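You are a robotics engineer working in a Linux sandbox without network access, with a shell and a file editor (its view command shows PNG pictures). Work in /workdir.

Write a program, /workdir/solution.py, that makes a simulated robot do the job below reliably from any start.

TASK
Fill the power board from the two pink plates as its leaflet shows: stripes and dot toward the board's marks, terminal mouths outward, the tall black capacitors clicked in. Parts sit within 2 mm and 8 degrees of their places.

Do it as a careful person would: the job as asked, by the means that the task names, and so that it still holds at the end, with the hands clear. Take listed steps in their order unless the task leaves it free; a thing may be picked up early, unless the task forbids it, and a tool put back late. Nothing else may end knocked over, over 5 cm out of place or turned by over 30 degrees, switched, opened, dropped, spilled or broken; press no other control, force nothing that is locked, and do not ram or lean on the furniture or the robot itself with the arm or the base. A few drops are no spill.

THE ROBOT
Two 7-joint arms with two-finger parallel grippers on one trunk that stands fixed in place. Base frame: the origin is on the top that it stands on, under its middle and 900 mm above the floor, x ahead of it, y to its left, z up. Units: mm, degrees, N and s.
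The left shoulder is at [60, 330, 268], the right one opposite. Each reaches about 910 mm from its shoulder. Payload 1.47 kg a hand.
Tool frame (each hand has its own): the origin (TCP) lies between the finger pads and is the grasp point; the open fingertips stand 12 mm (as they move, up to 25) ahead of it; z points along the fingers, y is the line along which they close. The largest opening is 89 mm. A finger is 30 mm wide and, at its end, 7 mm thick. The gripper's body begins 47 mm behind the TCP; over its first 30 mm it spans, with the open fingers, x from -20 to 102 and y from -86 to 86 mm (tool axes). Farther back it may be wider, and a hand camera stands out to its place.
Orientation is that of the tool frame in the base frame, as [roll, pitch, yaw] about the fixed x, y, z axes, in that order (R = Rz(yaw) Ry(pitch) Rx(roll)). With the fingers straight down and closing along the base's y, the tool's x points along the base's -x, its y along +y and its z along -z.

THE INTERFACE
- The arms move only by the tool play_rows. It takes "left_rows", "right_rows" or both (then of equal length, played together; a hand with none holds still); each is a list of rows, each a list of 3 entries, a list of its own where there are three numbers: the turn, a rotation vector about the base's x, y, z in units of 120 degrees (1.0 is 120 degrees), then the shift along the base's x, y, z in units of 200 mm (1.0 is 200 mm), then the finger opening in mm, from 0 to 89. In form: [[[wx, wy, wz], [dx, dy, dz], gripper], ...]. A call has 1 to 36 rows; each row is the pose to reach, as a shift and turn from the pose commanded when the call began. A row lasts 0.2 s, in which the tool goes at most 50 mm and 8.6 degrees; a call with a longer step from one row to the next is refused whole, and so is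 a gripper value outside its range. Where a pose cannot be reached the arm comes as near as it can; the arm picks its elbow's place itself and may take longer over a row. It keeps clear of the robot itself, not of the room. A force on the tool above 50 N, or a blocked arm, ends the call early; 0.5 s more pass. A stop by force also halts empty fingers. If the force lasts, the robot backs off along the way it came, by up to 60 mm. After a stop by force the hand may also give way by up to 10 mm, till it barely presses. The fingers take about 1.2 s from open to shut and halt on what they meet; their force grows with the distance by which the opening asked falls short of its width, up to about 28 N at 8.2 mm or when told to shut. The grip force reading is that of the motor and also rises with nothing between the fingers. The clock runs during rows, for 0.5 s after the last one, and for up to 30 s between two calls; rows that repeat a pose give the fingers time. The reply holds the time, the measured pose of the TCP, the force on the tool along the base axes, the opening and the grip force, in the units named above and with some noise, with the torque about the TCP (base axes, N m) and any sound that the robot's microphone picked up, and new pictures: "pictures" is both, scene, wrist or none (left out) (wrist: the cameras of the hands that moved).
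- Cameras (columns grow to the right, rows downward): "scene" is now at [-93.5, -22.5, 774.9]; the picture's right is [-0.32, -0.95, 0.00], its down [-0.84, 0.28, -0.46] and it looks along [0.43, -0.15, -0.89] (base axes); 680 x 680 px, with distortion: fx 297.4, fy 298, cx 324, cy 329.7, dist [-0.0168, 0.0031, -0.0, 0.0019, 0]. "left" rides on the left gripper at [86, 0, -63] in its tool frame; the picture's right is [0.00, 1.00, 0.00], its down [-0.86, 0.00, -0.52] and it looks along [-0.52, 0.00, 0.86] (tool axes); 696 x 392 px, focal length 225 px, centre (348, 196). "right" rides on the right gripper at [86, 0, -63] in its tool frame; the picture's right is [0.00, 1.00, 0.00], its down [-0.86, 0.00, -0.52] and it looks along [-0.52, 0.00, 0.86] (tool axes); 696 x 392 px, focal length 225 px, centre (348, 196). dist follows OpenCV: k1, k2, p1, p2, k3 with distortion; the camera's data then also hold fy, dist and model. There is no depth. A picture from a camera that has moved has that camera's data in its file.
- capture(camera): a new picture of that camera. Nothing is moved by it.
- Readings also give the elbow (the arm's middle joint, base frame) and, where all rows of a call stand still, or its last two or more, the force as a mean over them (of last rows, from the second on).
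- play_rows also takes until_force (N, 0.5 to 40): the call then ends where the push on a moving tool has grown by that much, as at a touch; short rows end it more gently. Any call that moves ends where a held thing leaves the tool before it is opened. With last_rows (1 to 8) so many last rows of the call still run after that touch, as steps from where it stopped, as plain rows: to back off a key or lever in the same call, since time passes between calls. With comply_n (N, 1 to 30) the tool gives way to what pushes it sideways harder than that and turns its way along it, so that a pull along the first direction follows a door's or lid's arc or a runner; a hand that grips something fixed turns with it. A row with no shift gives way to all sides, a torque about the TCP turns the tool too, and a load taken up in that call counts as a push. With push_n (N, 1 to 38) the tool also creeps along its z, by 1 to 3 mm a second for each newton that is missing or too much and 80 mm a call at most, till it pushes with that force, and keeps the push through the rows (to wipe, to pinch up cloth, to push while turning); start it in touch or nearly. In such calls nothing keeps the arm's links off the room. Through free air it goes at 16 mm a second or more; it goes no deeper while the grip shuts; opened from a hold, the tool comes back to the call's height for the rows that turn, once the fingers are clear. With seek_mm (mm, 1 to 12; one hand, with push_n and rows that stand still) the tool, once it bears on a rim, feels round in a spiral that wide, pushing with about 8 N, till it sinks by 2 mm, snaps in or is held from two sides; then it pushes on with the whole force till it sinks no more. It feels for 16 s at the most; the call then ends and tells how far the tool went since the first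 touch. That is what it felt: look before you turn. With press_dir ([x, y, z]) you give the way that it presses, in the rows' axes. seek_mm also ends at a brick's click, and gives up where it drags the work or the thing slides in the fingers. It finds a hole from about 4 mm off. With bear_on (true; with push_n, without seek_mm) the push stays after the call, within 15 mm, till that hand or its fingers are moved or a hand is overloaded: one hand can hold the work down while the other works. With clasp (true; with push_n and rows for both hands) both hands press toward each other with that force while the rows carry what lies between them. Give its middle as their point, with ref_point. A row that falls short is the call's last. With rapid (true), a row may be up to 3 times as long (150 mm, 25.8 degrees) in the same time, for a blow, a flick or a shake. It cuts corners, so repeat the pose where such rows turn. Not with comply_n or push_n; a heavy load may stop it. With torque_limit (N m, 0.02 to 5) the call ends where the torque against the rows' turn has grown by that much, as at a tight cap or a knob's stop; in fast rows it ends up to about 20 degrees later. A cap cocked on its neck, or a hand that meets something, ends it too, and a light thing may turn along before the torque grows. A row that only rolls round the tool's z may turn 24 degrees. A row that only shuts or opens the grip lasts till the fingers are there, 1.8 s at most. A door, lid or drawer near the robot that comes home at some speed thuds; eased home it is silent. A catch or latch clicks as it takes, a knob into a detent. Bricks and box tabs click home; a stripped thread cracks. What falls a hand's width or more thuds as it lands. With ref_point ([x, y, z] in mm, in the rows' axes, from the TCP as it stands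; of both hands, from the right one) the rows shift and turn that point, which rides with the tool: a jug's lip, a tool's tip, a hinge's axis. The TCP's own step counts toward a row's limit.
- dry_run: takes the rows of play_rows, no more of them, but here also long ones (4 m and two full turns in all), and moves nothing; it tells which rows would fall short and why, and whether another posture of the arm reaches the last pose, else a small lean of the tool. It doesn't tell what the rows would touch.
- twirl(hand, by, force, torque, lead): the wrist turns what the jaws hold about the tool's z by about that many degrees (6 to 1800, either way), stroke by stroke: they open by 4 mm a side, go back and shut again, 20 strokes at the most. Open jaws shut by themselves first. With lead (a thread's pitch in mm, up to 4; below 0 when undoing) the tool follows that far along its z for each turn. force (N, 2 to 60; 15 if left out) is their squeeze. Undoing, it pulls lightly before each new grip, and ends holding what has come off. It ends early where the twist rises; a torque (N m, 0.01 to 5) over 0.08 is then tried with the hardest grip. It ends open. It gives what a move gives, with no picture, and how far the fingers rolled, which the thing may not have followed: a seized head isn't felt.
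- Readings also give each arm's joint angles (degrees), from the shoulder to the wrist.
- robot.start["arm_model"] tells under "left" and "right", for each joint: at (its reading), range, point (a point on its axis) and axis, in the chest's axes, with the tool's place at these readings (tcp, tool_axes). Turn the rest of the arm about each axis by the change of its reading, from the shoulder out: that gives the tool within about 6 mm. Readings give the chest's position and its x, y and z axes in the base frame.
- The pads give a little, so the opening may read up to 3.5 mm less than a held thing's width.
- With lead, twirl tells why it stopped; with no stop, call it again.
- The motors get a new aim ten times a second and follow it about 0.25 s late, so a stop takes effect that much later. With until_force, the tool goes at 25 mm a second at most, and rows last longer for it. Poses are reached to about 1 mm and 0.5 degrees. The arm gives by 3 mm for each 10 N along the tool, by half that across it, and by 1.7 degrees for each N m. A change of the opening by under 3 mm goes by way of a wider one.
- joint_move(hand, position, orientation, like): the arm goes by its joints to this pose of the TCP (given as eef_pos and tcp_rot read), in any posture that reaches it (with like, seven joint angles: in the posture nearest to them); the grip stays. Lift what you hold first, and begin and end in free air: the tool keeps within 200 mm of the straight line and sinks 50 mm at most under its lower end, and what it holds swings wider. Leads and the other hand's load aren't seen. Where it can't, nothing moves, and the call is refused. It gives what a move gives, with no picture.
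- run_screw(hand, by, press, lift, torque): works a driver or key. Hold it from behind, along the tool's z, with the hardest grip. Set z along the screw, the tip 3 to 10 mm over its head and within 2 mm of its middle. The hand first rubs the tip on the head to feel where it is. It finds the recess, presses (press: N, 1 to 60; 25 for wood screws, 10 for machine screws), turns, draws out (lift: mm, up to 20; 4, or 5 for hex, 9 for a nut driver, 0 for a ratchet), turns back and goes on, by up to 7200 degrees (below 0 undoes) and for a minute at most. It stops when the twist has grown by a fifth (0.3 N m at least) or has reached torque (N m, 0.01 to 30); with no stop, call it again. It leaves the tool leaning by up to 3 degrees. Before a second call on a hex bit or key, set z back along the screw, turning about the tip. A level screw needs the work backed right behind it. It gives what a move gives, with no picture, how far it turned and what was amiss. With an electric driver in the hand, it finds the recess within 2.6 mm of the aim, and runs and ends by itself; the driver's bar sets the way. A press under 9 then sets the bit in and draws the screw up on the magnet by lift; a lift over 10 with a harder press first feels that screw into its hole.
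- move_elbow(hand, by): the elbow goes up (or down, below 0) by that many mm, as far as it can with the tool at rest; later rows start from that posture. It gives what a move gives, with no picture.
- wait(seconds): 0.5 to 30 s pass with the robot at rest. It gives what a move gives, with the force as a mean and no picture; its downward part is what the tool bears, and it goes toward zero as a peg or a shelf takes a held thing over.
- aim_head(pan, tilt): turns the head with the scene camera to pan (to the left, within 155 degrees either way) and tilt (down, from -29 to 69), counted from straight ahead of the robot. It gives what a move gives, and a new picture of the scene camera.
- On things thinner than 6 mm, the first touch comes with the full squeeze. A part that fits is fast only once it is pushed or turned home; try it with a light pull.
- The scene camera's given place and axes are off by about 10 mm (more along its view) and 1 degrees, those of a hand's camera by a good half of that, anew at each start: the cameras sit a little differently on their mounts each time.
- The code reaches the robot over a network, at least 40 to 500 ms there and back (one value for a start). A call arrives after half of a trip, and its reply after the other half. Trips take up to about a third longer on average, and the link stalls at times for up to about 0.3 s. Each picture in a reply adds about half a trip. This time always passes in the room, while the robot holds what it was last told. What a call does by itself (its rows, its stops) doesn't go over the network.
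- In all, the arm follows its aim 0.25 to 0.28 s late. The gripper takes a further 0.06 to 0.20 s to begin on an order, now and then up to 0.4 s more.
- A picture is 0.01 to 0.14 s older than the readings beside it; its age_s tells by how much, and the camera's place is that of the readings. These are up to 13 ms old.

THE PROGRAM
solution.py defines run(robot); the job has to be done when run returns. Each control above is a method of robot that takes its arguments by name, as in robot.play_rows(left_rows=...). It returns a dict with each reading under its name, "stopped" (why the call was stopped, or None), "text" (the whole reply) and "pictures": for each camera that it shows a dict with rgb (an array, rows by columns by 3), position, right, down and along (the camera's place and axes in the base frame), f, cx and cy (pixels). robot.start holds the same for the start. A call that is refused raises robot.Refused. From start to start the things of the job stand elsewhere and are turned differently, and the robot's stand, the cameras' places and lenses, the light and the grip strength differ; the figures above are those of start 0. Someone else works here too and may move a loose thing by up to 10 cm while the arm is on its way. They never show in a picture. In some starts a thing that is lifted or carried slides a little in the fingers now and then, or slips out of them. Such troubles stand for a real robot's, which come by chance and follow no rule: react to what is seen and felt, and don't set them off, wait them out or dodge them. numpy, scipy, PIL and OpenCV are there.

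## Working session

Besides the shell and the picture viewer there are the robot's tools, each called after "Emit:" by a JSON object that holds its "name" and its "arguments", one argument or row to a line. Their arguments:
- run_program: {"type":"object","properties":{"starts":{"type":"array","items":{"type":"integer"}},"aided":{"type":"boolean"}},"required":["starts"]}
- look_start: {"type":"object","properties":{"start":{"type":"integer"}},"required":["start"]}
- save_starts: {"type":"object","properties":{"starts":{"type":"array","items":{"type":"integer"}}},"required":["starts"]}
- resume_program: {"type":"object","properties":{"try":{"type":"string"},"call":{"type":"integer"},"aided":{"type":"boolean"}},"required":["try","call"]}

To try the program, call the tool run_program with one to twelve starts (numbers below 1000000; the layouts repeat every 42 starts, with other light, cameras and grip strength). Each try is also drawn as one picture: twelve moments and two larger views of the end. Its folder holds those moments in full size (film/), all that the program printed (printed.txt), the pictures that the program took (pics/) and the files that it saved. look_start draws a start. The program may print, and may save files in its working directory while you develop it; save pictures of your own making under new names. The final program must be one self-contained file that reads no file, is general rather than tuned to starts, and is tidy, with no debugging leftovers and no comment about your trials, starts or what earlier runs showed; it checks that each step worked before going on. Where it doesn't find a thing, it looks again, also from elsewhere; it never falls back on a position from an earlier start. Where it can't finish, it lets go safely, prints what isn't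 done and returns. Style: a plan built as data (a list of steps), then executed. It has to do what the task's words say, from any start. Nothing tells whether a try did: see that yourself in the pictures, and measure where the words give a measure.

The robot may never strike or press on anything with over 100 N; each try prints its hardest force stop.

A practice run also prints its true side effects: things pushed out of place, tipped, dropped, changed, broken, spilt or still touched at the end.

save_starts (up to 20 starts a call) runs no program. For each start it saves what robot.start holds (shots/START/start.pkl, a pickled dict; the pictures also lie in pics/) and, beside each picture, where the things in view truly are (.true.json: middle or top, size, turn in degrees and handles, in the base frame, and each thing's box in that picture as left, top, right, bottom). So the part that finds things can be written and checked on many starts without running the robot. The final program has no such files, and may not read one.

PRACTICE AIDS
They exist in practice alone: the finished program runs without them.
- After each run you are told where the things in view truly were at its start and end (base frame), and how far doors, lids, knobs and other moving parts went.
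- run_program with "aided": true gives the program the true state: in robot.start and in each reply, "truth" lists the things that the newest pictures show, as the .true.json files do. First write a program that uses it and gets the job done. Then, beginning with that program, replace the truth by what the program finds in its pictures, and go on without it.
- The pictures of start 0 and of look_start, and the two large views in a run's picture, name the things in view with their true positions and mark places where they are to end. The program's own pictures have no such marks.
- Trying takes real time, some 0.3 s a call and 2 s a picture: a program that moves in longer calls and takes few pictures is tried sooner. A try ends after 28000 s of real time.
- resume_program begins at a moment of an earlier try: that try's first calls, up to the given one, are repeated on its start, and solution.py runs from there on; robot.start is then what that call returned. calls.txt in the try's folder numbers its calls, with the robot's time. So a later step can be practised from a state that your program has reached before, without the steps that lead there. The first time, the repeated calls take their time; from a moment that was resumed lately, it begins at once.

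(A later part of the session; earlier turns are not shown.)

```bash
cd /workdir && cat src/f_fit.py src/f_look.py src/f_search.py
```

```text
# ---------------------------------------------------------------- measuring a part by its edges

@lru_cache(maxsize=None)
def finger_solids(opening):
    return [Solid(rect(x[1] - x[0], y[1] - y[0], np.mean(x), np.mean(y)), *z, "black")
            for x, y, z in finger_boxes(opening)]


def covered(view, points, others):
    """Which points the fingers or other parts hide from the camera."""
    hidden = np.zeros(len(points), bool)
    eye, middle = view.pose[0], points.mean(axis=0)
    near = [(part.solids, part.pose) for part in others if rod_distance(part.pose[0][None], eye, middle, 0)[0] < 80]
    for solids, pose in [(finger_solids(round(view.opening, 1)), view.tool)] + near:
        origin = to_local(pose, eye)
        rays = to_local(pose, points) - origin
        for solid in solids:
            hidden |= solid.entry(origin, rays) < 1
    return hidden


def edge_samples(view, solids, pose, others):
    """Rows for points along a part's visible edges: the point and the edge's direction in its frame, and the tone."""
    eye = to_local(pose, view.pose[0])
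    spacing = 1.5 * length(eye) / view.focal
    rows = []
    for solid in solids:
        facing = solid.normals @ eye > solid.offsets
        for first, second, one, other in solid.edges:
            crease = solid.normals[one] @ solid.normals[other] < 0.7
            if facing[one] != facing[other] or (crease and facing[one]):
                way = solid.corners[second] - solid.corners[first]
                count = max(1, int(length(way) / spacing))
                shares = ((np.arange(count) + 0.5) / count)[slice(1, -1) if count > 3 else slice(None)]
                rows += [[*(solid.corners[first] + share * way), *(way / length(way)), solid.tone] for share in shares]
    rows = np.array(rows)
    rays = rows[:, :3] - eye
    depth = np.min([solid.entry(eye, rays) for solid in solids], axis=0)
    shown = depth > 1 - 0.5 / np.linalg.norm(rays, axis=1)
    world = to_world(pose, rows[:, :3])
    return rows[shown & view.inside(view.project(world), 6) & ~covered(view, world, others)]


def match_edges(view, pose, samples, search):
    """For each edge point the nearest edge in the picture: its pixel, the normal, and whether there is one."""
    points, directions, tones = samples[:, :3], samples[:, 3:6], samples[:, 6:7]
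    pixels = view.project(to_world(pose, points))
    along = view.project(to_world(pose, points + directions)) - pixels
    along /= np.maximum(np.linalg.norm(along, axis=1, keepdims=True), 1e-6)
    normals = along[:, ::-1] * (1, -1)
    steps = np.arange(-search - 0.75, search + 0.76, 0.25)
    line = pixels[:, None] + steps[None, :, None] * normals[:, None]
    profile = sum(view.sample(line + side * along[:, None]) for side in (-1, 0, 1)) / 3
    rise = profile[:, 4:] - profile[:, :-4]
    change = np.linalg.norm(rise, axis=2) * (rise.sum(axis=2) * tones >= 0)
    inner, steps = change[:, 1:-1], steps[3:-3]
    peaks = (inner >= change[:, :-2]) & (inner > change[:, 2:]) & (inner > 0.035 * view.rgb.mean())
    best = np.where(peaks, inner * np.exp(-(steps / search) ** 2), 0).argmax(axis=1)
    rows = np.arange(len(points))
    offset = steps[best] + 0.25 * peak_offset(*(change[rows, best + k] for k in range(3))).clip(-1, 1)
    return pixels + offset[:, None] * normals, normals, peaks[rows, best]


STANDING = np.array([5, 5, 0.02, 0.05, 0.05, 15])
WIDE_SEARCH = (4, 2.5, 1.5, 1.5)


def fit_part(views, part, doubt, others=(), axes=None, searches=WIDE_SEARCH):
    """Refine a part's pose, which is off by about `doubt` in shift and turn along `axes` (its own, if none).

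    Gives the pose and the share of its visible edges that the pictures bear out.
    """
    axes = part.pose[1] if axes is None else axes

    def moved(x):
        return part.pose[0] + axes @ x[:3], rot_vec(axes @ x[3:]) @ part.pose[1]

    def misfit(x):
        pose = moved(x)
        return np.concatenate([np.sum((view.project(to_world(pose, points)) - pixels) * normals, axis=1)
                               for view, points, pixels, normals in matches])

    change = np.zeros(6)
    for search in searches:
        matches, count = [], 0
        for view in views:
            samples = edge_samples(view, part.solids, moved(change), others)
            if len(samples):
                pixels, normals, found = match_edges(view, moved(change), samples, search)
                matches.append((view, samples[found, :3], pixels[found], normals[found]))
                count += len(samples)
        if count < 12:
            return part.pose, 0.0
        for scale in (search / 2, search / 3, search / 3):
            off = misfit(change)
            slope = np.array([misfit(change + 0.01 * unit) - off for unit in np.eye(6)]).T / 0.01
            weighted = slope.T / (1 + (off / scale) ** 2)
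            change = change - np.linalg.solve(weighted @ slope + np.diag(doubt ** -2.0), weighted @ off + change / doubt ** 2)
    return moved(change), np.sum(np.abs(misfit(change)) < 0.8) / count


# ---------------------------------------------------------------- recognising parts by their colours

BODY, RIM, OUTLINE = range(3)
ZONES = np.tile([BODY, BODY, RIM, OUTLINE], 80)


def portrait(kind, eye, step):
    """A part as seen from `eye` in its frame: points, their colours, and their zones: body, outline or a rim round it."""
    reach = length(np.ptp(kind.ranges, axis=1)) / 2 + 5
    axes = np.linalg.svd((eye - kind.middle)[None])[2][::-1]
    rays = grid(reach, reach, step) @ axes + kind.middle - eye
    entries = np.array([solid.entry(eye, rays) for solid in kind.solids])
    depth, shown = entries.min(axis=0), entries.argmin(axis=0)
    gap, (rows, cols) = distance_transform_edt(np.isinf(depth), step, return_indices=True)
    zones = np.select([gap == 0, gap <= 1.2], [BODY, OUTLINE], RIM)
    colours = np.array([colour_index(solid.colour) for solid in kind.solids])[shown[rows, cols]]
    colours[zones == OUTLINE] = EDGE
    return (eye + rays * depth[rows, cols][..., None])[gap < 4], colours[gap < 4], zones[gap < 4]


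@lru_cache(maxsize=None)
def sketch(kind, direction):
    """The points and colours of a portrait, cut down to random ones in the order of ZONES."""
    points, colours, zones = portrait(kind, np.array(direction) / length(direction) * 170 + Z * 15, 1.0)
    chosen, random = np.zeros(len(ZONES), int), np.random.default_rng(0)
    for zone in (BODY, RIM, OUTLINE):
        chosen[ZONES == zone] = np.resize(random.permutation(np.flatnonzero(zones == zone)), np.sum(ZONES == zone))
    return points[chosen], colours[chosen]


def likeness(views, kind, rotation, places, count):
    """For each place, how much the pictures look as if the part were there, up to 1."""
    total, seen = np.zeros((2, len(places), 3))
    zones = np.eye(3, dtype=np.float32)[ZONES[:count]]
    for view in views:
        toward = (view.pose[0] - places) @ rotation - Z * 15
        directions = np.round(3 * toward / np.linalg.norm(toward, axis=1, keepdims=True))
        _, firsts, groups = np.unique(directions @ (1, 8, 64), return_index=True, return_inverse=True)
        for group, first in enumerate(firsts):
            points, colours = (array[:count] for array in sketch(kind, tuple(directions[first])))
            fits, free = view.colour_at(places[groups == group, None] + points @ rotation.T, colours)
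            total[groups == group] += fits @ zones
            seen[groups == group] += free @ zones
    weights = (0.35, -0.15, 0.65) if kind.solids[0].colour in ("grey", "mirror") else (0.75, -0.5, 0.25)
    return (total / np.maximum(seen, 0.4 * len(views) * zones.sum(axis=0))) @ weights


def shown_area(views, part, others):
    """The area in mm2, summed over the pictures, in which the part shows its own colours; and that in plain view."""
    matching = plain = 0.0
    for view in views:
        points, colours, zones = portrait(part.kind, to_local(part.pose, view.pose[0]), 0.5)
        points, colours = to_world(part.pose, points[zones == BODY]), colours[zones == BODY]
        fits, free = view.colour_at(points, colours)
        free = free * ~covered(view, points, others)
        matching, plain = matching + fits @ free / 4, plain + free.sum() / 4
    return matching, plain


def evidence_for(views, part, share, others):
    """How much the pictures speak for a part's pose, by its colours and by the share of its edges that they bear out."""
    matching, plain = shown_area(views, part, others)
    edges = sum(len(edge_samples(view, part.solids, part.pose, others)) for view in views)
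    return 0.7 * (matching - plain / 2) + 1.5 * (share - 0.5) * edges


def best_pose(views, kind, rotations, places, count):
    scores = np.array([likeness(views, kind, rotation, places, count) for rotation in rotations])
    turn, place = np.unravel_index(scores.argmax(), scores.shape)
    return (places[place], rotations[turn]), scores.max()


def find_parts(views, places, wanted):
    """The parts of the wanted kinds that stand on any of the places."""
    guesses = []
    for kind in set(wanted):
        scores = np.max([likeness(views, kind, rot_z(yaw), places, 72) for yaw in range(0, 180, 30)], axis=0)
        for _ in range(wanted.count(kind) + 1):
            if scores.max() < 0.35:
                break
            spot = places[scores.argmax()]
            scores[np.linalg.norm(places - spot, axis=1) < 18] = 0
            pose, score = best_pose(views, kind, [rot_z(yaw) for yaw in range(0, 360, 15)],
                                    spot + grid(3, 3, 1).reshape(-1, 3), 320)
            guesses.append((score, Part(kind, pose)))
    parts = []
    for score, part in sorted(guesses, key=lambda guess: -guess[0]):
        apart = all(length(part.pose[0] - other.pose[0]) > 24 for other in parts)
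        if score > 0.5 and apart and sum(other.kind is part.kind for other in parts) < wanted.count(part.kind):
            parts.append(part)
    return parts


def spun_to_mark(views, part):
    """A round part's pose, turned about its axis to where its mark shows best."""
    points, tone = part.kind.pointer
    turns = np.arange(0, 360, 2)
    spun = np.array([to_world(turned(part.pose, turn), points) for turn in turns])
    light = sum(np.log(view.sample(view.project(spun)).mean(axis=2).clip(5)).mean(axis=1) for view in views)
    return turned(part.pose, turns[np.argmax(tone * light)])


def measure_standing(views, part, others):
    """Measure a standing part and tell its way round by its marks.

    Gives the share of its edges that the pictures bear out, and by how much evidence that way round fits best.
    """
    def best_fit(starts):
        fits = [fit_part(views, Part(part.kind, start), STANDING, others) for start in starts]
        return max(fits, key=lambda fit: fit[1])

    pose, share = best_fit([part.pose])
    if share < 0.65:
        pose, share = best_fit(compose(part.pose, flat_pose(0, v, 0, turn))
                               for turn, v in product((0, -12, 12, 180, 168, 192), (0, -3, 3)))
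    if part.kind.round:
        pose = spun_to_mark(views, Part(part.kind, pose))
    ways = []
    for turn in (0,) if part.kind.two_way else (0, 90, 180, 270) if part.kind is BRIDGE else (0, 180):
        way, share = best_fit(compose(pose, flat_pose(u, 0, 0, turn)) for u in (0, -4.5, 4.5))
        ways.append((evidence_for(views, Part(part.kind, way), share, others), way, share))
    ways.sort(key=lambda item: -item[0])
    evidence, part.pose, share = ways[0]
    return share, evidence - ways[1][0] if len(ways) > 1 else np.inf


def outline_of(points, level):
    """The pose of the least level rectangle round the points, with x along its long side, and its half sides."""
    middle, sides, yaw = cv2.minAreaRect(points[:, :2].astype(np.float32))
    return flat_pose(*middle, level, yaw + 90 * (sides[0] < sides[1])), np.array([max(sides), min(sides)]) / 2


def patches(view, mask, level, least):
    """The poses of the patches of the bench that a picture's mask marks, larger than `least` mm2, largest first."""
    points = grid(210, 500, 4) + (240, -170, level)
    pixels = view.project(points).astype(np.float32)
    marked = cv2.remap(mask.astype(np.uint8), pixels[..., 0], pixels[..., 1], cv2.INTER_NEAREST)
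    marked = cv2.morphologyEx(cv2.morphologyEx(marked, cv2.MORPH_OPEN, np.ones((2, 2))), cv2.MORPH_CLOSE, np.ones((5, 5)))
    count, labels = cv2.connectedComponents(marked)
    found = sorted((points[labels == label] for label in range(1, count)), key=len, reverse=True)
    return [outline_of(patch, level)[0] for patch in found if len(patch) * 16 > least]


def plate_outline(views, middle):
    """The pose and half sides of the top of the pink plate that lies round `middle`."""
    points = grid(160, 160, 1.5) + middle
    fits, free = np.array([view.colour_at(points, 0) for view in views]).sum(axis=0)
    pink = cv2.morphologyEx((fits > 0.7 * np.maximum(free, 1)).astype(np.uint8), cv2.MORPH_OPEN, np.ones((3, 3)))
    count, labels = cv2.connectedComponents(cv2.morphologyEx(pink, cv2.MORPH_CLOSE, np.ones((13, 13))))
    if count < 2:
        raise Trouble("a pink plate is not where it was seen")
    return outline_of(points[labels == 1 + np.bincount(labels.ravel())[1:].argmax()], middle[2])


def border(view, trait, lines, reach):
    """The level line along which, over `reach`, a picture's trait rises most; a line is (x, y, yaw of the rise)."""
    lines = np.array(lines, float)
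    across = np.c_[arc(1, lines[:, 2]), np.zeros(len(lines))][:, None]
    points = lines[:, None] * (1, 1, 0) + np.linspace(*reach, 80)[:, None] * np.cross(Z, across)
    before, after = (cv2.remap(trait, view.project(points + side * across).astype(np.float32), None, cv2.INTER_LINEAR,
                               borderValue=np.nan) for side in (-3, 3))
    score = np.sort(np.nan_to_num(after - before), axis=1)[:, 20:68].mean(axis=1)
    return lines[score >= score.max() - 0.15 * abs(score.max())].mean(axis=0)


def find_table(view):
    """The pose of the white table's near right corner."""
    blue = view.balanced[2]
    x = border(view, blue, [(x, 0, 0) for x in range(-160, 30)], (-240, -70))[0]
    y = border(view, blue, [(0, y, 90) for y in range(-680, -470)], (-430, -100))[1]
    return flat_pose(x, y, 0, 0)


def find_leaflet(view, table):
    """The pose of the middle of the leaflet's foot, where the table's white turns to cream."""
    red, green, blue = view.balanced
    cream = np.where(blue > 0.4 * np.median(blue), (red + green) / (2 * blue), np.nan).clip(0.9, 1.15)
    lines = [(*to_world(table, (x, 280, 0))[:2], yaw) for x, yaw in product(range(465, 590, 2), range(-12, 13))]
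    x, y, yaw = border(view, cream.astype(np.float32), lines, (-180, 180))
    return flat_pose(x, y, 0, yaw)


# ---------------------------------------------------------------- finding a part that has fallen

LOOSE = np.array([3, 3, 3, 6, 6, 6])


def without(view, parts):
    """A copy of a view in which the pixels that known parts account for count as hidden."""
    masks = np.zeros(view.colours[:-1].shape, np.uint8)
    for part in parts:
        for solid in part.solids if to_local(view.pose, part.middle)[2] > 50 else ():
            outline = cv2.convexHull(np.round(view.project(to_world(part.pose, solid.corners))).astype(np.int32))
            cv2.fillConvexPoly(masks[colour_index(solid.colour)], outline, 1)
            cv2.polylines(masks[colour_index(solid.colour)], [outline], True, 1, 3)
    rest = copy(view)
    rest.colours = view.colours * (1 - (masks * view.colours[:-1]).max(axis=0))
    return rest


def resting_likeness(views, kind, spots, turn_step, count):
    """The ways in which a part can rest over the origin, and the likeness of each on each of the spots."""
    ups = rest_ups(kind) + [Z] * (len(kind.pins) == 2)
    rests = [rest_pose(kind, up, 0 * Z, yaw) for up, yaw in product(ups, range(0, 360, turn_step))]
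    return rests, np.array([likeness(views, kind, rotation, spots + place, count) for place, rotation in rests])


def what_is_new(view, earlier, moves, parts):
    """A copy of a view with colours only where it differs from an earlier one and no known part accounts for that.

    `moves` are pairs of a block that may have been moved since, and its pose at that time.
    """
    points = view.on_level(np.dstack(np.indices(view.rgb.shape[:2])[::-1]), PLATE_HEIGHT)
    for block, then in moves:
        on_it = block.distance(points) < 6
        points[on_it] = to_world(then, to_local(block.pose, points[on_it]))
    now, before = (np.log(cv2.blur(rgb, (2, 2)).clip(0) + 20) for rgb in (view.rgb, earlier.sample(earlier.project(points))))
    now -= np.median(now - before, axis=(0, 1))
    change = np.min([np.abs(now - np.roll(before, shift, (0, 1))).max(axis=2)
                     for shift in product((-1, 0, 1), repeat=2)], axis=0)
    new = without(view, parts)
    new.colours *= np.clip(change / 0.08 - 1, 0, 1)
    new.colours[colour_index("white")], new.colours[-1] = 0, view.colours[-1]
    return new


def likely_spots(view, kind, spots):
    """The spots at which the picture may show the part, the likeliest first."""
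    own = view.colours[[colour_index(solid.colour) for solid in kind.solids]].max(axis=0)
    pixels = view.project(spots + Z * 10).astype(np.float32)
    promise = cv2.remap(cv2.blur(own, (9, 9)), pixels[None], None, cv2.INTER_LINEAR)[0]
    spots = spots[np.argsort(-promise)[:min(1500, np.sum(promise > 0.1))]]
    scores = resting_likeness([view], kind, spots, 45, 72)[1].max(axis=0) if len(spots) else np.zeros(1)
    while scores.max() > 0.2:
        spot = spots[scores.argmax()]
        yield scores.max(), spot
        scores[np.linalg.norm(spots - spot, axis=1) < 30] = 0


def about_middle(kind, pose, rotation):
    """The pose with another orientation and the same middle."""
    return to_world(pose, kind.middle) - rotation @ kind.middle, rotation


def polish(views, kind, pose):
    """Tilt and shift a rough pose till its colours fit best; gives the pose and its likeness."""
    random = np.random.default_rng(0)
    for turn, shift in ((14, 2.5), (10, 2), (6, 1.2), (4, 0.8)):
        shifts = np.array(list(product((0, -shift, shift), repeat=3)))
        tries = [pose] + [about_middle(kind, pose, rot_vec(random.normal(0, turn, 3)) @ pose[1]) for _ in range(14)]
        scores = np.array([likeness(views, kind, rotation, place + shifts, 200) for place, rotation in tries])
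        best, move = np.unravel_index(scores.argmax(), scores.shape)
        pose = shifted(tries[best], shifts[move])
    return pose, scores.max()


def pin_evidence(views, part, others):
    """How clearly thin lines show in the pictures where the part has its pins."""
    total = 0.0
    for view, tip in product(views, part.kind.tips):
        points = tip + np.linspace(0.6, 4.6, 6)[:, None] * Z
        eye = to_local(part.pose, view.pose[0])
        behind = np.min([solid.entry(eye, points - eye) for solid in part.solids], axis=0) < 1
        points = to_world(part.pose, points)
        shown = ~behind & ~covered(view, points, others) & view.inside(view.project(points), 6)
        if shown.sum() > 2:
            across = np.cross(part.pose[1][:, 2], points[0] - view.pose[0])
            lines = points[shown] + np.arange(-2.4, 2.5, 0.4)[:, None, None] * across / length(across)
            light = np.log(view.sample(view.project(lines)).clip(0) + 20)
            left, middle, right = light[:-8], light[4:-4], light[8:]
            ridge = np.abs(middle - (left + right) / 2) - np.abs(left - right) / 2
            total += min(ridge.mean(axis=(1, 2)).max(), 0.25) - 0.05
    return total


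def same_outline(kind):
    """The turns about a part's middle that leave its outline about as it is."""
    sides = np.ptp(kind.ranges, axis=1)
    return [turn for turn in Rotation.create_group("O").as_matrix()
            if np.abs(np.abs(turn) @ sides - sides).max() < 4.9 + 3 * (kind is TRANSFORMER)
            and not (kind.round and abs(turn[1, 1] - 1) > 0.1) and not (kind.two_way and turn[1, 1] + turn[1, 0] < -0.1)]


def judge(views, kind, pose, others):
    """Fit a pose by the part's edges; gives the evidence for it, the pose, and the share of the edges borne out."""
    pose, share = fit_part(views, Part(kind, pose), LOOSE, others, searches=(6, 4, 2.5, 1.5, 1.5))
    part = Part(kind, spun_to_mark(views, Part(kind, pose)) if kind.round else pose)
    return evidence_for(views, part, share, others) + 200 * pin_evidence(views, part, others), part.pose, share


def recognise(views, kind, spot, others):
    """The part that lies or stands about `spot`, in any attitude, or None."""
    views = [without(view, others) for view in views]
    spots = (spot + grid(15, 15, 3)[..., None, :] + np.array([-5, 2, 10, 18])[:, None] * Z).reshape(-1, 3)
    rests, scores = resting_likeness(views, kind, spots, 20, 60)
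    rough, turns = [], same_outline(kind)
    for index in np.argsort(-scores.max(axis=1)):
        pose = shifted(rests[index], spots[scores[index].argmax()])
        if len(rough) < 6 and all(length(pose[0] - other[0]) > 45 or angle_between(pose[1], other[1]) > 35 for other in rough):
            rough.append(pose)
    fits = [judge(views, kind, polish(views, kind, pose)[0], others) for pose in rough]
    for _ in range(2):
        best = max(fits, key=lambda fit: fit[0])[1]
        fits += [judge(views, kind, about_middle(kind, best, best[1] @ turn), others) for turn in turns]
    evidence, pose, share = max(fits, key=lambda fit: fit[0])
    rival = max([fit[0] for fit in fits if not is_alike(kind, fit[1], pose)], default=0)
    return Part(kind, pose), share, evidence / len(views), evidence - rival, likeness(views, kind, pose[1], pose[0][None], 320)[0]


def is_alike(kind, first, second):
    return any(angle_between(first[1] @ rot_z(turn), second[1]) < 25 for turn in ((0, 180) if kind.two_way else (0,)))
```

```bash
cd /workdir && cat src/g_arm.py src/h_hold.py
```

```text
# ---------------------------------------------------------------- moving an arm

WIDE_OPEN = 88.0
PINS_FREE = 11.0


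def lift_offset(rotation, height, slant):
    """Straight up till the pins are free, and from there on either so or, with `slant`, back along the fingers."""
    return Z * height + slant * max(0, height - PINS_FREE) * rotation[:, 2] / min(rotation[2, 2], -0.6) * (1, 1, 0)


class Arm:
    """One arm: its latest readings, the pose last commanded, and its camera."""

    def __init__(self, robot, hand, furniture):
        self.robot, self.hand, self.furniture, self.camera = robot, hand, furniture, Camera()
        self.read(robot.start)
        self.aim, self.grip = self.pose, WIDE_OPEN
        self.load = None

    def read(self, reply):
        def value(name):
            return np.array(reply[f"{self.hand}_{name}"], float)

        self.reply = reply
        self.pose = value("eef_pos"), Rotation.from_euler("xyz", value("tcp_rot"), degrees=True).as_matrix()
        self.joints, self.opening = value("joint angles"), float(value("grip_width"))
        self.force = value("mean force" if f"{self.hand}_mean force" in reply else "wrist_force")

    def rows_to(self, pose, grip, step):
        shift, turn = pose[0] - self.aim[0], turn_between(self.aim[1], pose[1])
        count = int(np.clip(np.ceil(max(length(shift) / step, length(turn) / 6)), 1, 30))
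        return [[(turn * k / count / 120).tolist(), (shift * k / count / 200).tolist(), float(grip)]
                for k in range(1, count + 1)]

    def move(self, pose=None, grip=None, step=20.0, rest=0, **options):
        """Go straight to the pose, `step` mm a row, and rest there for some rows; gives why it stopped, or None."""
        pose, self.grip = self.aim if pose is None else pose, self.grip if grip is None else grip
        rows = self.rows_to(pose, self.grip, step)
        self.read(self.robot.play_rows(**{f"{self.hand}_rows": rows + rows[-1:] * rest}, **options))
        stopped, way = self.reply["stopped"], pose[0] - self.aim[0]
        if stopped and "row's line" in stopped:
            self.aim = self.aim[0] + way * ((self.pose[0] - self.aim[0]) @ way) / (way @ way), pose[1]
        elif stopped or "measured one" in self.reply["text"]:
            self.aim = self.pose
        else:
            self.aim = pose
        return stopped

    def glide(self, pose, **options):
        """A straight move through free air that has to arrive."""
        stopped = self.move(pose, **options)
        if stopped or length(self.pose[0] - pose[0]) > 6:
            raise Trouble(f"the {self.hand} arm did not arrive ({stopped or 'it fell short'})")

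    def rest(self, seconds=0.5):
        self.read(self.robot.wait(seconds=seconds))

    def swing(self, pose, joints):
        angles = Rotation.from_matrix(pose[1]).as_euler("xyz", degrees=True)
        self.read(self.robot.joint_move(hand=self.hand, position=pose[0].tolist(), orientation=angles.tolist(),
                                        like=joints.tolist()))
        self.aim = self.pose if self.reply["stopped"] else pose
        return self.reply["stopped"]

    def relax(self):
        """Make the pose that the tool has the commanded one."""
        try:
            self.swing(self.pose, self.joints)
        except self.robot.Refused:
            self.aim = self.pose

    def rise(self):
        """Back away from the bench: upward, and along the fingers where furniture is in the way."""
        self.relax()
        start, points = self.aim, to_world(self.aim, hand_points(self.opening, self.load))
        height = TALLEST_THING + 10 - points[:, 2].min()
        if height > 0:
            ends = [lift_offset(start[1], height, slant) for slant in (False, True)]
            self.move(shifted(start, Z * min(height, PINS_FREE)), step=4)
            end = max(ends, key=lambda shift: gap(self.furniture, points + shift))
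            self.move(shifted(start, end), step=12)

    def course(self, blocks):
        return Course(self.hand, self.opening, self.load, self.furniture, blocks)

    def travel(self, choices, blocks=BENCH_TOP):
        """Go to one of the postures by the joints, on a way that is clear of the furniture and the blocks."""
        for goal in islice(choices, 4):
            stops = self.course(blocks).route(self.joints, goal)
            try:
                for stop in stops or ():
                    for joints in split_leg(self.hand, self.joints, stop):
                        if self.swing(tool_pose(self.hand, joints), joints):
                            raise Trouble(f"the {self.hand} arm was stopped on its way ({self.reply['stopped']})")
            except self.robot.Refused:
                continue
            if stops:
                return
        raise NoWay(f"the {self.hand} arm has no free way")

    def go_to(self, pose):
        course = self.course(BENCH_TOP)
        self.travel(joints for joints in postures(self.hand, pose, self.joints) if course.leeway(joints) > 2)

    def look(self):
        picture = self.robot.capture(camera=self.hand)["pictures"][self.hand]
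        return View(picture, self.pose, self.opening, self.camera)

    def look_at(self, target, distance, heading, lean):
        """Take a picture with the target in the middle of it."""
        rotation = pointing_down(heading, lean)
        self.go_to((target - rotation @ (CAMERA_MOUNT[0] + CAMERA_MOUNT[1][:, 2] * distance), rotation))
        return self.look()


# ---------------------------------------------------------------- choosing how to hold a part

HOVER = 60.0
FINGER_PLAYS = (4.0, 2.0)


def block_of(part):
    return Block(part.pose, part.kind.ranges - [(0, 0), (0, 0), (PIN_LENGTH, 0)], part.kind.round)


@dataclass
class Room:
    """What a hand has to mind: furniture, surfaces, things on them, and (hand, tool pose) pairs that failed."""
    furniture: list
    floors: list
    things: list
    barred: list


@dataclass
class Hold:
    """A way to hold a part: the tool's pose in the part's frame, and the fingers' width on it and when open."""
    tool: tuple
    width: float
    opening: float
    cost: float


@dataclass
class Way:
    """A free way down to a tool pose, along the fingers or not, and the arm's posture where it begins."""
    slant: bool
    joints: np.ndarray
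    cost: float


@dataclass
class Move:
    """A hand that takes a part from one pose to another with one hold."""
    hand: str
    hold: Hold
    start: tuple
    target: tuple
    cost: float


def tilt_cost(rotation, up):
    """How far the tool is from pointing down; the hand can lean farther with its camera on the high side."""
    x, y, z = up @ rotation
    lean, tilt = np.degrees([np.arctan2(-x, -z), np.arcsin(np.clip(y, -1, 1))])
    return abs(lean) / 20 + abs(tilt) / 10 if -67 < lean < 37 and abs(tilt) < 32 else np.inf


def tool_turns(kind, ups):
    """The tool's orientations in the part's frame that suit it with either direction on top, the best first."""
    spans = list(kind.spans.items())
    for up in ups:
        if kind.round and abs(up[2]) < 0.7:
            spans = [(np.degrees(np.arctan2(up[1], up[0])) + 90 + roll, kind.spans[0]) for roll in (0, 15, -15, 30, -30)]
            break
    turns = []
    for (rank, (closing, span)), side, lean in product(enumerate(spans), (90, -90), range(-180, 180, 5)):
        rotation = pointing_down(closing + side, lean)
        turns.append((rank / (2 if kind.round else 1) + sum(tilt_cost(rotation, up) for up in ups), span, rotation))
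    return sorted((turn for turn in turns if turn[0] < np.inf), key=lambda turn: turn[0])


@lru_cache(maxsize=None)
def fingertip_points(width, opening):
    points = np.vstack([finger_points(round(width)), finger_points(round(opening))])
    return points[points[:, 2] > fingertip_reach(width) - 30]


def holds_with(span, rotation, ends, room):
    """Holds with the tool turned so, that leave the fingers room at both ends: the best, and one to either side."""
    across = np.cross(Z, rotation[:, 1])
    face = np.array([a * across + z * Z for a, z in product(np.linspace(-span.half, span.half, 9),
                                                            np.linspace(span.low, span.high, 13))]) @ rotation
    middle = face.mean(axis=0)
    xs, zs = (axis.ravel() for axis in np.meshgrid(np.arange(-21, 22, 3), np.arange(-15, 24)))
    tips = middle + np.c_[xs, 0 * xs, zs]
    behind = tips[:, None] - face
    share = np.mean((np.abs(behind[..., 0]) < 14.5) & (behind[..., 2] > 0.4) & (behind[..., 2] < 40), axis=1)
    costs = 6 * (share.max() - share) + np.abs(xs) / 7 + zs / 50
    usable = share > 0.17
    places = (tips - Z * fingertip_reach(span.width)) @ rotation.T
    for play in FINGER_PLAYS:
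        opening = span.width + 2 * play
        points = places[usable, None] + fingertip_points(span.width, opening) @ rotation.T
        free = np.zeros(len(tips))
        free[usable] = np.min([gap(room.floors + room.things, to_world(end, points)) for end in ends], axis=0)
        if span.wider:
            free[usable] *= box_distance(points, span.wider).min(axis=1) > 0.5
        total = np.where(free > 1.1, costs + np.maximum(0, 3 - free) / 2 + (FINGER_PLAYS[0] - play), np.inf)
        best = {np.argmin(np.where(side, total, np.inf)) for side in (usable, xs > 5, xs < -5)}
        holds = [Hold((places[k], rotation), span.width, opening, total[k]) for k in best if total[k] < np.inf]
        if holds:
            return sorted(holds, key=lambda hold: hold.cost)
    return []


def carrying_height(points, blocks):
    """How far a hand's load has to rise to be free of the blocks round it, and no farther."""
    around = np.vstack([points + shift for shift in np.c_[disc(28, sides=8), np.zeros(8)]])
    return next((height for height in range(24, int(HOVER), 3) if gap(blocks, around + Z * height) > 9), HOVER)


def ways_to(hand, tool, opening, load, room, near=None, arriving=True, height=HOVER):
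    """Free ways down to a tool pose from that height over it."""
    if any(hand == other and length(tool[0] - pose[0]) < 10 and angle_between(tool[1], pose[1]) < 12
           for other, pose in room.barred):
        return
    points, cargo = to_world(tool, hand_points(opening)), to_world(tool, load)
    for slant in (False, True) if tool[1][2, 2] > -0.995 else (False,):
        hover = lift_offset(tool[1], height, slant)
        offsets = np.array([0 * Z, Z * PINS_FREE / 2, *np.linspace(Z * PINS_FREE, hover, 6)])[:, None]
        if gap(room.furniture, np.vstack([points, points + hover])) < 5:
            continue
        space = gap(room.floors + room.things, points + offsets).min()
        if space < 0.7 or ((arriving or slant) and gap(room.things, cargo + offsets[0 if arriving else 3:]).min() < 0.5):
            continue
        for upper in postures(hand, shifted(tool, hover), near):
            lower = follow(hand, upper, tool) if arm_clearance(hand, upper, opening, load, room.furniture) > 5 else None
            if (lower is not None and arm_clearance(hand, lower, opening, load, room.furniture) > 5
                    and link_gap(hand, lower, room.floors + room.things) > 5):
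                yield Way(slant, upper, strain(hand, upper))


def best_move(kind, starts, targets, room, hands, limit=np.inf):
    """The best way to take a part from one of `starts` to one of `targets` that costs less than `limit`, or None.

    Either list holds poses that are alike for the fingers, with the same side on top.
    """
    def first_way(hand, hold, poses, near, arriving):
        load = to_local(hold.tool, kind.hull)
        ways = ((pose, way) for pose in poses
                for way in ways_to(hand, compose(pose, hold.tool), hold.opening, load, room, near, arriving))
        return next(ways, (None, None))

    best, ends = None, (starts[0], targets[0])
    for turn_cost, span, rotation in tool_turns(kind, [end[1][2] for end in ends]):
        if turn_cost > limit:
            break
        for hold, (order, hand) in product(holds_with(span, rotation, ends, room), enumerate(hands)):
            least = turn_cost + hold.cost + 4 * order
            if least > limit or (len(starts) > len(targets) and not first_way(hand, hold, targets, None, True)[1]):
                continue
            start, first = first_way(hand, hold, starts, None, False)
            target, last = first_way(hand, hold, targets, first.joints, True) if first else (None, None)
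            if last:
                cost = least + (first.cost + last.cost) / 2 + np.abs(first.joints - last.joints).max() / 150
                if best is None or cost < best.cost:
                    best, limit = Move(hand, hold, start, target, cost), min(limit, cost - 2, least + 2)
    return best
```

```bash
cd /workdir && cat src/i_bench.py src/j_carry.py src/k_plan.py; cat build.py dbg.py
```

```text
# ---------------------------------------------------------------- knowing where things are

PLATE_HEIGHT = 12.0
TABLE = Block(BASE, ((-300, 1000), (-1000, 1000), (-50, 0)))
MAST = [Block(BASE, ((-70, 102), (-30, 30), (60, 112))), Block(BASE, ((-50, 75), (-60, 60), (0, 60))),
        Block(flat_pose(10, 0, 0, 0), ((-38, 38), (-38, 38), (0, 900)), round=True)]
UNSEEN = Block(BASE, ((385, 900), (-900, 900), (0, 240)))
# From the table's corner: the shelf's side wall and board, what lies on it and under it, and a row of spare parts.
SHELF = (((498, 900), (527, 548), (0, 227)), ((499, 900), (548, 1500), (136, 157)),
         ((570, 900), (548, 1500), (157, 200)), ((565, 900), (548, 1500), (0, 45)))
SPARES = ((355, 415), (875, 1500), (0, 50))
LEAFLET = ((0, 100), (-260, 250), (0, 310))
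# The pallet in the board's frame: its slab, and the rails and clamps on it.
PALLET = ((-129, 129), (-98, 98), (-BOARD_HEIGHT, 0))
PALLET_RIMS = ([((u - 5, u + 5), (-98, 98), (-BOARD_HEIGHT, 6)) for u in (-124, 124)]
               + [((u - 7, u + 7), (v - 5, v + 5), (0, 7)) for u, v in product((-114, 114), (-46, 31))])
PARKED = {"left": (np.array([300.0, 500, 280]), pointing_down(-90)),
          "right": (np.array([210.0, -590, 260]), pointing_down(-60))}
# Viewpoints: where to aim from the thing's middle, the distance, the heading and the lean.
BENCH_VIEWS = (((290, -130), 340, 0, -28), ((270, -200), 340, 90, -28), ((290, -60), 340, 0, -28),
               ((270, -300), 340, 0, -28), ((270, -130), 340, -90, -28))
CORNER_VIEWS = (((140, -150), 340, 0, -28), ((150, -130), 350, 10, -25), ((130, -170), 330, -10, -28))
BOARD_VIEWS = (((0, 0), 220, 0, -20), ((25, 55), 170, 90, -10), ((-25, -55), 165, -100, -5), ((-45, 45), 175, 160, -10),
               ((-30, -40), 150, 0, 0), ((0, 0), 170, 45, 0), ((0, 0), 170, -45, 0), ((0, 0), 200, 130, -15))
PLATE_VIEWS = (((0, 0), 185, 0, -25), ((0, 0), 175, 120, -5), ((0, 0), 175, -120, -5), ((0, 0), 175, 60, -5),
               ((0, 0), 175, -60, -5), ((0, 0), 175, 180, -5))
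CLOSE_VIEWS = (((0, 0), 165, 0, -25), ((0, 0), 150, 120, 0), ((0, 0), 150, -120, 0), ((0, 0), 150, 50, 0),
               ((0, 0), 150, -50, 0), ((0, 0), 150, 180, 0), ((0, 0), 160, 0, 15), ((0, 0), 170, 90, -25),
               ((0, 0), 170, -90, -25), ((0, 0), 210, 25, 20), ((0, 0), 210, -25, 20))
BOARD_DOUBT = np.array([2, 2, 0.3, 0.02, 0.02, 0.7])


class Bench:
    """The work place: the arms, the board, the plates with their holes, and the parts."""

    def __init__(self, robot):
        self.furniture, self.table = MAST + [UNSEEN], None
        self.arms = {hand: Arm(robot, hand, self.furniture) for hand in PARKED}
        self.working, self.calibrated = None, set()
        self.board = self.board_patch = None
        self.plate_patches, self.plates, self.holes = {}, {}, {}
        self.parts, self.barred = [], []

    # ------------------------------------------------------------ the books

    def others(self, *parts):
        return [other for other in self.parts if other not in parts]

    def forget(self, part):
        self.parts = self.others(part)

    def missing(self):
        known = Counter(part.kind for part in self.parts)
        return [kind for kind in KINDS for _ in kind.places[known[kind]:]]

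    def is_set(self, place):
        return any(part.place == place for part in self.parts)

    def seats(self, kind, place):
        return [compose(self.board, flat_pose(*place, 0, turn)) for turn in ((0, 180) if kind.two_way else (0,))]

    def place_of(self, kind, pose):
        """The place on the board on which a part with that pose sits as it should, or None."""
        return next((place for place in kind.places for seat in self.seats(kind, place)
                     if length(pose[0] - seat[0]) < 1.6 and angle_between(pose[1], seat[1]) < 6), None)

    def floors(self):
        return [TABLE, Block(self.board, PALLET), *self.plates.values()]

    def room(self, *but):
        things = [block_of(part) for part in self.others(*but)] + [Block(self.board, ranges) for ranges in PALLET_RIMS]
        return Room(self.furniture, self.floors(), things + [Block(self.table, SPARES)], self.barred)

    def skyline(self, *but):
        """What a carried part has to pass over; all of the board counts as high as the tallest thing on it."""
        room = self.room(*but)
        tallest = max([6] + [part.kind.ranges[2, 1] for part in self.others(*but) if part.place])
        return room.floors + room.things + [Block(self.board, ((-110, 110), (-80, 80), (0, tallest)))]

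    def hands_for(self, spot):
        return ("left", "right") if spot[1] > self.board[0][1] else ("right", "left")

    def move_board(self, board):
        """Enter the board's new pose; what is on it has moved with it."""
        for part in self.parts:
            if Block(self.board, PALLET).distance(part.middle * (1, 1, 0)) <= 0:
                part.pose = compose(board, compose(invert(self.board), part.pose))
        self.board = board

    # ------------------------------------------------------------ the arms

    def clear_start(self):
        """Bring the left hand out from over the shelf, and both hands to the sides."""
        left = self.arms["left"]
        left.glide(shifted(left.aim, Z * max(0, 310 - left.aim[0][2])), step=45)
        left.glide((np.array([330.0, 0, 330]), left.aim[1]), step=45)
        for hand, arm in self.arms.items():
            arm.go_to(PARKED[hand])
        self.working = self.arms["right"]

    def park(self):
        if self.working:
            self.working.go_to(PARKED[self.working.hand])
            self.working = None

    def use(self, hand):
        """Give the bench to that arm, with its camera calibrated."""
        if self.working is not self.arms[hand]:
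            self.park()
            self.working = self.arms[hand]
        if hand not in self.calibrated:
            self.calibrate()
        return self.working

    def views(self, middle, viewpoints):
        """Pictures of a spot from one viewpoint after another, leaving out those that the arm cannot take."""
        arm = self.working or self.use("right")
        if arm.load is None and arm.grip < WIDE_OPEN:
            arm.move(grip=WIDE_OPEN)
        for aim, distance, heading, lean in viewpoints:
            try:
                yield arm.look_at(middle + np.r_[aim, 0], distance, heading, lean)
            except NoWay:
                continue

    # ------------------------------------------------------------ looking

    def overview(self):
        """Find roughly where the board and the two plates lie."""
        for view in self.views(Z * PLATE_HEIGHT, BENCH_VIEWS):
            boards = patches(view, view.greenish, BOARD_HEIGHT, 9000)
            plates = patches(view, view.pinkish, PLATE_HEIGHT, 9000)
            if boards and len(plates) >= 2:
                self.board_patch = boards[0]
                self.plate_patches = dict(zip(PARKED, sorted(plates[:2], key=lambda patch: -patch[0][1])))
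                return view
        raise Trouble("the board and the two pink plates were not all seen")

    def look_round(self):
        """Find the things on the bench, and the furniture: roughly, and exactly once the camera is calibrated."""
        overview, corner = self.overview(), next(self.views(0 * Z, CORNER_VIEWS), None)
        if corner is None:
            raise Trouble("the table's corner could not be looked at")
        self.place_furniture(overview, corner, 20)
        self.use("right")
        self.place_furniture(overview, corner, 2)

    def place_furniture(self, overview, corner, slack):
        self.table = find_table(corner)
        foot, heading = find_leaflet(overview, self.table)
        pieces = [(self.table, ranges) for ranges in SHELF] + [((foot, heading @ rot_y(30)), LEAFLET)]
        self.furniture[:] = MAST + [Block(pose, np.add(ranges, (-slack, slack))) for pose, ranges in pieces]

    def calibrate(self):
        """Learn from the board's pads how the working hand's camera sits, and where the board is."""
        arm = self.working
        for _ in range(3):
            sightings = []
            for view in self.views(self.board_patch[0], BOARD_VIEWS):
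                rough = spot_board(view, BOARD_HEIGHT)
                if rough:
                    board = rough
                    sightings.append((view, *find_pads(view, rough)))
                if len(sightings) == 5:
                    break
            if len(sightings) >= 3:
                board, misfit = calibrate(arm.camera, sightings, board)
                if misfit < 0.4:
                    self.move_board(board)
                    self.calibrated.add(arm.hand)
                    return
            arm.camera.error = np.zeros(7)
            self.overview()
        raise Trouble("the board's pads were not seen well enough")

    def survey(self, side):
        """Find the parts that stand in the plate on that side, and which way round each is."""
        self.use(side)
        viewing = self.views(self.plate_patches[side][0], PLATE_VIEWS)
        views = list(islice(viewing, 3))
        pose, half = plate_outline(views, self.plate_patches[side][0])
        self.plates[side] = Block(pose, ((-half[0], half[0]), (-half[1], half[1]), (-PLATE_HEIGHT, 0)))
        places = to_world(pose, grid(*half - 5, 3).reshape(-1, 3))
        while True:
            parts = find_parts(views, places, self.missing())
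            measures = [measure_standing(views, part, [other for other in parts if other is not part]) for part in parts]
            for part, (_, margin) in zip(parts, measures):
                part.sure = margin > 40
            parts = [part for part, (share, _) in zip(parts, measures) if share > 0.5]
            view = not all(part.sure for part in parts) and next(viewing, None)
            if not view:
                break
            views.append(view)
        self.parts += parts
        self.holes[side] = [Part(part.kind, part.pose) for part in parts]

    def follow_board(self, view, near=None):
        """Bring the board's pose up to date from a picture, by its pads or else by the parts set on it."""
        start = near or self.board
        board = track_board(view, start)
        fitted = [part for part in self.parts if part.place]
        if board is None and len(fitted) > 3:
            solids = [solid.placed(compose(invert(self.board), part.pose)) for part in fitted for solid in part.solids]
            pose, share = fit_part([view], Assembly(solids, flat_pose(*start[0][:2], BOARD_HEIGHT, yaw_of(start[1]))),
                                   BOARD_DOUBT, self.others(*fitted))
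            board = flat_pose(*pose[0], yaw_of(pose[1])) if share > 0.55 else None
        if board is not None:
            self.move_board(board)
        return board is not None


# ---------------------------------------------------------------- carrying a part

GRIPPED = np.array([2, 1, 0.05, 0.1, 0.1, 5])
CARRIED = np.array([0.5, 0.5, 0.05, 0.3, 2, 1.5])
SLID = np.array([3, 0.5, 4, 1, 8, 2])


class Carry:
    """One move of a part: the hand takes it, brings it over its target, lowers it and lets go."""

    def __init__(self, bench, part, move):
        self.bench, self.part, self.kind, self.hold = bench, part, part.kind, move.hold
        self.aim_at(move.target)
        self.arm = bench.use(move.hand)
        self.held, self.slant = invert(move.hold.tool), False

    def aim_at(self, pose):
        self.place = self.bench.place_of(self.kind, pose)
        self.goal = compose(invert(self.bench.board), pose) if self.place else pose

    @property
    def target(self):
        return compose(self.bench.board, self.goal) if self.place else self.goal

    def tool_for(self, pose):
        return compose(pose, invert(self.held))

    def height(self):
        """Of the held part over its target."""
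        return compose(self.arm.pose, self.held)[0][2] - self.target[0][2]

    def is_holding(self):
        return self.arm.load is not None and abs(self.arm.opening - self.hold.width) < 3

    def low_height(self, pose):
        return carrying_height(to_world(pose, self.kind.hull), self.bench.skyline(self.part))

    def hover_over(self, pose):
        """Go to where a free way down begins that brings the hand to the part at that pose."""
        loaded = self.arm.load is not None
        ways = ways_to(self.arm.hand, self.tool_for(pose), self.hold.opening, to_world(self.held, self.kind.hull),
                       self.bench.room(self.part), self.arm.joints, loaded, self.low_height(pose) if loaded else HOVER)
        way = next(ways, None)
        if way is None:
            raise NoWay(f"there is no room for the hand at the {self.kind.name}")
        self.slant = way.slant
        self.arm.travel(chain([way.joints], (other.joints for other in ways if other.slant == way.slant)),
                        self.bench.skyline(self.part) if loaded else BENCH_TOP)

    def lift(self, height):
        start = self.arm.aim
        self.arm.glide(shifted(start, Z * PINS_FREE), step=4)
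        self.arm.glide(shifted(start, lift_offset(start[1], height, self.slant)), step=15)

    def measure_held(self, view, doubt=CARRIED):
        """See how the part sits in the fingers; it is taken to have slid only if that fits clearly better."""
        if not self.is_holding():
            raise Trouble(f"the {self.kind.name} slipped out of the fingers")
        part = Part(self.kind, compose(view.tool, self.held))
        fits = [fit_part([view], part, spread, self.bench.others(self.part), view.tool[1]) for spread in (doubt, SLID)]
        pose, share = fits[int(fits[1][1] > fits[0][1] + 0.08)]
        if share < 0.4:
            raise Trouble(f"the {self.kind.name} is not seen in the fingers")
        self.held = compose(invert(view.tool), pose)
        self.arm.load = to_world(self.held, self.kind.hull)

    def take(self):
        arm, part = self.arm, self.part
        arm.move(grip=self.hold.opening)
        self.hover_over(part.pose)
        pose, share = fit_part([arm.look()], part, STANDING, self.bench.others(part), np.eye(3))
        if share < 0.45 or length(pose[0] - part.pose[0]) > 4:
            self.bench.forget(part)
            raise Trouble(f"the {self.kind.name} is not where it was")
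        part.pose, part.place = pose, None
        tool = self.tool_for(pose)
        arm.glide(shifted(tool, Z * PINS_FREE), step=12, until_force=10)
        arm.glide(tool, step=4, until_force=10)
        arm.move(grip=0, rest=2)
        self.held = compose(invert(arm.pose), pose)
        arm.load = to_world(self.held, self.kind.hull)
        self.measure_held(arm.look(), GRIPPED)
        self.lift(self.low_height(pose))
        self.measure_held(arm.look())

    def line_up(self, height, twist=0.0):
        """Bring the part to that height right over its target, by a new picture of both."""
        view = self.arm.look()
        self.measure_held(view)
        if self.place and not self.bench.follow_board(view) and self.height() > 20:
            raise Trouble("the board is not where it was")
        self.arm.glide(shifted(self.tool_for(turned(self.target, twist)), Z * height), step=12, until_force=10)

    def push_in(self):
        """Lower the pins to their holes and feel for them; gives whether they went in."""
        arm = self.arm
        arm.move(shifted(arm.aim, -Z * 12), step=1.5, until_force=6)
        clicked = "snap" in str(arm.reply.get("heard"))
        if self.is_holding() and (self.height() > 1.5 or self.must_click and not clicked):
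            arm.move(rest=3, push_n=25 if self.must_click else 12, seek_mm=4, press_dir=[0, 0, -1])
            clicked = clicked or "snap" in str(arm.reply.get("heard"))
            arm.relax()
        return self.is_holding() and self.height() < 3 and (clicked or not self.must_click or self.is_fast())

    @property
    def must_click(self):
        return self.kind.clicks and self.place is not None

    def is_fast(self):
        """Whether the part stays where it is against a light pull."""
        start = self.arm.aim
        stopped = self.arm.move(shifted(start, Z * 4), step=0.7, until_force=2.5)
        fast = bool(stopped) and self.arm.force[2] < -1.5
        self.arm.move(start, step=2, until_force=6)
        return fast

    def insert(self):
        for twist in (0, 0, 2, -2):
            self.line_up(PIN_LENGTH + 2.2, twist)
            if self.push_in():
                return
            self.arm.glide(shifted(self.arm.aim, Z * (PINS_FREE + 3 - self.height())), step=4)
        raise Trouble(f"the {self.kind.name} does not go into its holes")

    def deliver(self):
        self.hover_over(self.target)
        self.line_up(PINS_FREE)
        if self.target[1][2, 2] > 0.9 and self.target[0][2] > PLATE_HEIGHT - 2:
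            self.insert()
        else:
            self.arm.move(shifted(self.arm.aim, -Z * (PINS_FREE + 6)), step=1.5, until_force=4)
        self.let_go()

    def let_go(self):
        """Open, draw back, and see how the part has been left."""
        arm, part = self.arm, self.part
        arm.move(grip=self.hold.opening, rest=1)
        arm.load = None
        self.lift(HOVER)
        view = arm.look()
        if self.place:
            self.bench.follow_board(view)
        part.pose = self.target
        part.pose, share = fit_part([view], part, STANDING, self.bench.others(part), np.eye(3))
        if share < 0.45:
            self.bench.forget(part)
            raise Trouble(f"the {self.kind.name} did not stay as it was put")
        part.place = self.place and self.bench.place_of(self.kind, part.pose)


def set_part(bench, kind, place):
    part = next((part for part in bench.parts if part.kind is kind and not part.place), None)
    if part is None:
        raise Trouble(f"no {kind.name} was found")
    move = best_move(kind, [part.pose], bench.seats(kind, place), bench.room(part), bench.hands_for(part.pose[0]))
    if move is None:
        raise NoWay(f"no way was found to take the {kind.name}")
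    carry = Carry(bench, part, move)
    carry.take()
    carry.deliver()


# ---------------------------------------------------------------- the plan

@dataclass
class Step:
    name: str
    action: callable
    details: tuple = ()


PLAN = [
    Step("bring the arms to their starting places", Bench.clear_start),
    Step("find the board, the plates and the furniture", Bench.look_round),
    *(Step(f"find the parts in the {side} plate", Bench.survey, (side,)) for side in ("right", "left")),
    *(Step(f"set the {kind.name} at {place}", set_part, (kind, place)) for kind in KINDS for place in kind.places),
    Step("take the hands away", Bench.park),
]
"""build.py [extra files]: solution.py = src/[a-h]*.py + extras"""
import sys,glob
open('solution.py','w').write(''.join(open(f).read() for f in sorted(glob.glob('src/*.py'))+sys.argv[1:]))


# ---- development logging
import pickle as _pk, time as _tm, traceback as _tb
_log=open('log.txt','w',buffering=1);_views=[];_T={}
np.set_printoptions(precision=2,suppress=True,linewidth=220)
def LOG(*a): print(*a,file=_log)
def _sh(p): return p and np.round(np.r_[p[0],Rotation.from_matrix(p[1]).as_euler('xyz',degrees=True)],2)
_read=Arm.read;_look=Arm.look
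def _r(s,rep):
    _read(s,rep)
    ex={k:v for k,v in rep.items() if k not in s.robot.start and 'mean' not in k and 'allow' not in k and 'so far' not in k and 'stopped' not in k and k!='truth'}
    LOG('    .',s.hand[0],rep['time'],np.round(s.pose[0],1),'q',np.round(s.joints).astype(int),'F',np.round(s.force,1),'g',s.opening,rep[s.hand+'_finger_force'],(rep['stopped'] or '')[:160],ex or '')
def _l(s):
    rep=s.robot.capture(camera=s.hand);v=View(rep['pictures'][s.hand],s.pose,s.opening,s.camera)
    _pk.dump(dict(hand=s.hand,rgb=v.rgb.astype(np.uint8),tool=v.tool,opening=v.opening,error=s.camera.error,pink=s.camera.pink,f=v.given_focal,cx=v.centre[0],cy=v.centre[1],time=s.reply['time'],truth=rep.get('truth')),open('view%03d.pkl'%len(_views),'wb'))
    LOG('  VIEW',len(_views),{k:x for k,x in rep.items() if k in('heard',)} or '');_views.append(0);return v
Arm.read=_r;Arm.look=_l
def _wrap(owner,name,show):
    d=globals() if owner is None else None
    if (name not in d) if d else not hasattr(owner,name): return
    f=d[name] if d else getattr(owner,name)
    def g(*a,**k):
        t=_tm.process_time()
        try: r=f(*a,**k)
        except Exception as e:
            if not getattr(e,'_l',0):
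                e._l=1;LOG('!!',name,type(e).__name__,e)
                if not isinstance(e,Trouble): LOG(_tb.format_exc())
            raise
        m=show(r,*a)
        if m is not None: LOG(' ',name,m,'(%.1fs)'%(_tm.process_time()-t))
        return r
    if d: d[name]=g
    else: setattr(owner,name,g)
_depth=[0]
_ms=measure_standing
def measure_standing(v,p,o):
    _depth[0]+=1;r=_ms(v,p,o);_depth[0]-=1;LOG('  part',p.kind.name,_sh(p.pose)[[0,1,2,5]],'%.2f %.0f'%r);return r
_nm=lambda p:p.kind.name if hasattr(p,'kind') else 'assembly'
_wrap(None,'fit_part',lambda r,v,p,*a:None if _depth[0] else '%s share %.2f moved %s'%(_nm(p),r[1],_sh(compose(invert(p.pose),r[0]))))
_wrap(None,'calibrate',lambda r,c,S,b:'%s %.2f %s %s'%(_sh(r[0]),r[1],c.error,[len(x[1]) for x in S]))
_wrap(Bench,'follow_board',lambda r,b,*a:'%s %s'%(r,_sh(b.board)[[0,1,2,5]]))
_wrap(None,'spot_board',lambda r,*a:str(r and _sh(r)[[0,1,2,5]]))
_wrap(None,'patches',lambda r,*a:str([np.round(_sh(p)[[0,1,5]]).tolist() for p in r]))
_wrap(None,'find_parts',lambda r,*a:len(r))
_ci=Carry.__init__
def _c(s,b,p,m):
    R=m.hold.tool[1]
    LOG('== %s %s from %s to %s tool %s -> %s cost %.1f'%(p.kind.name,m.hand,_sh(m.start),_sh(m.target),np.round(_sh(compose(m.start,m.hold.tool))),np.round(_sh(compose(m.target,m.hold.tool))[3:]),m.cost));_ci(s,b,p,m)
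Carry.__init__=_c
_wrap(Carry,'measure_held',lambda r,s,*a:_sh(compose(s.held,s.hold.tool)))
_wrap(Carry,'push_in',lambda r,s:'%s height %.2f'%(r,s.height()))
_wrap(Carry,'is_fast',lambda r,s:str(r))
_wrap(Carry,'let_go',lambda r,s:'place %s off %s'%(s.part.place,_sh(compose(invert(s.target),s.part.pose))))
for _n in ('take','line_up','insert','deliver','hover_over'): _wrap(Carry,_n,lambda r,*a:None)
for _n in ('travel','glide'): _wrap(Arm,_n,lambda r,*a:None)
```

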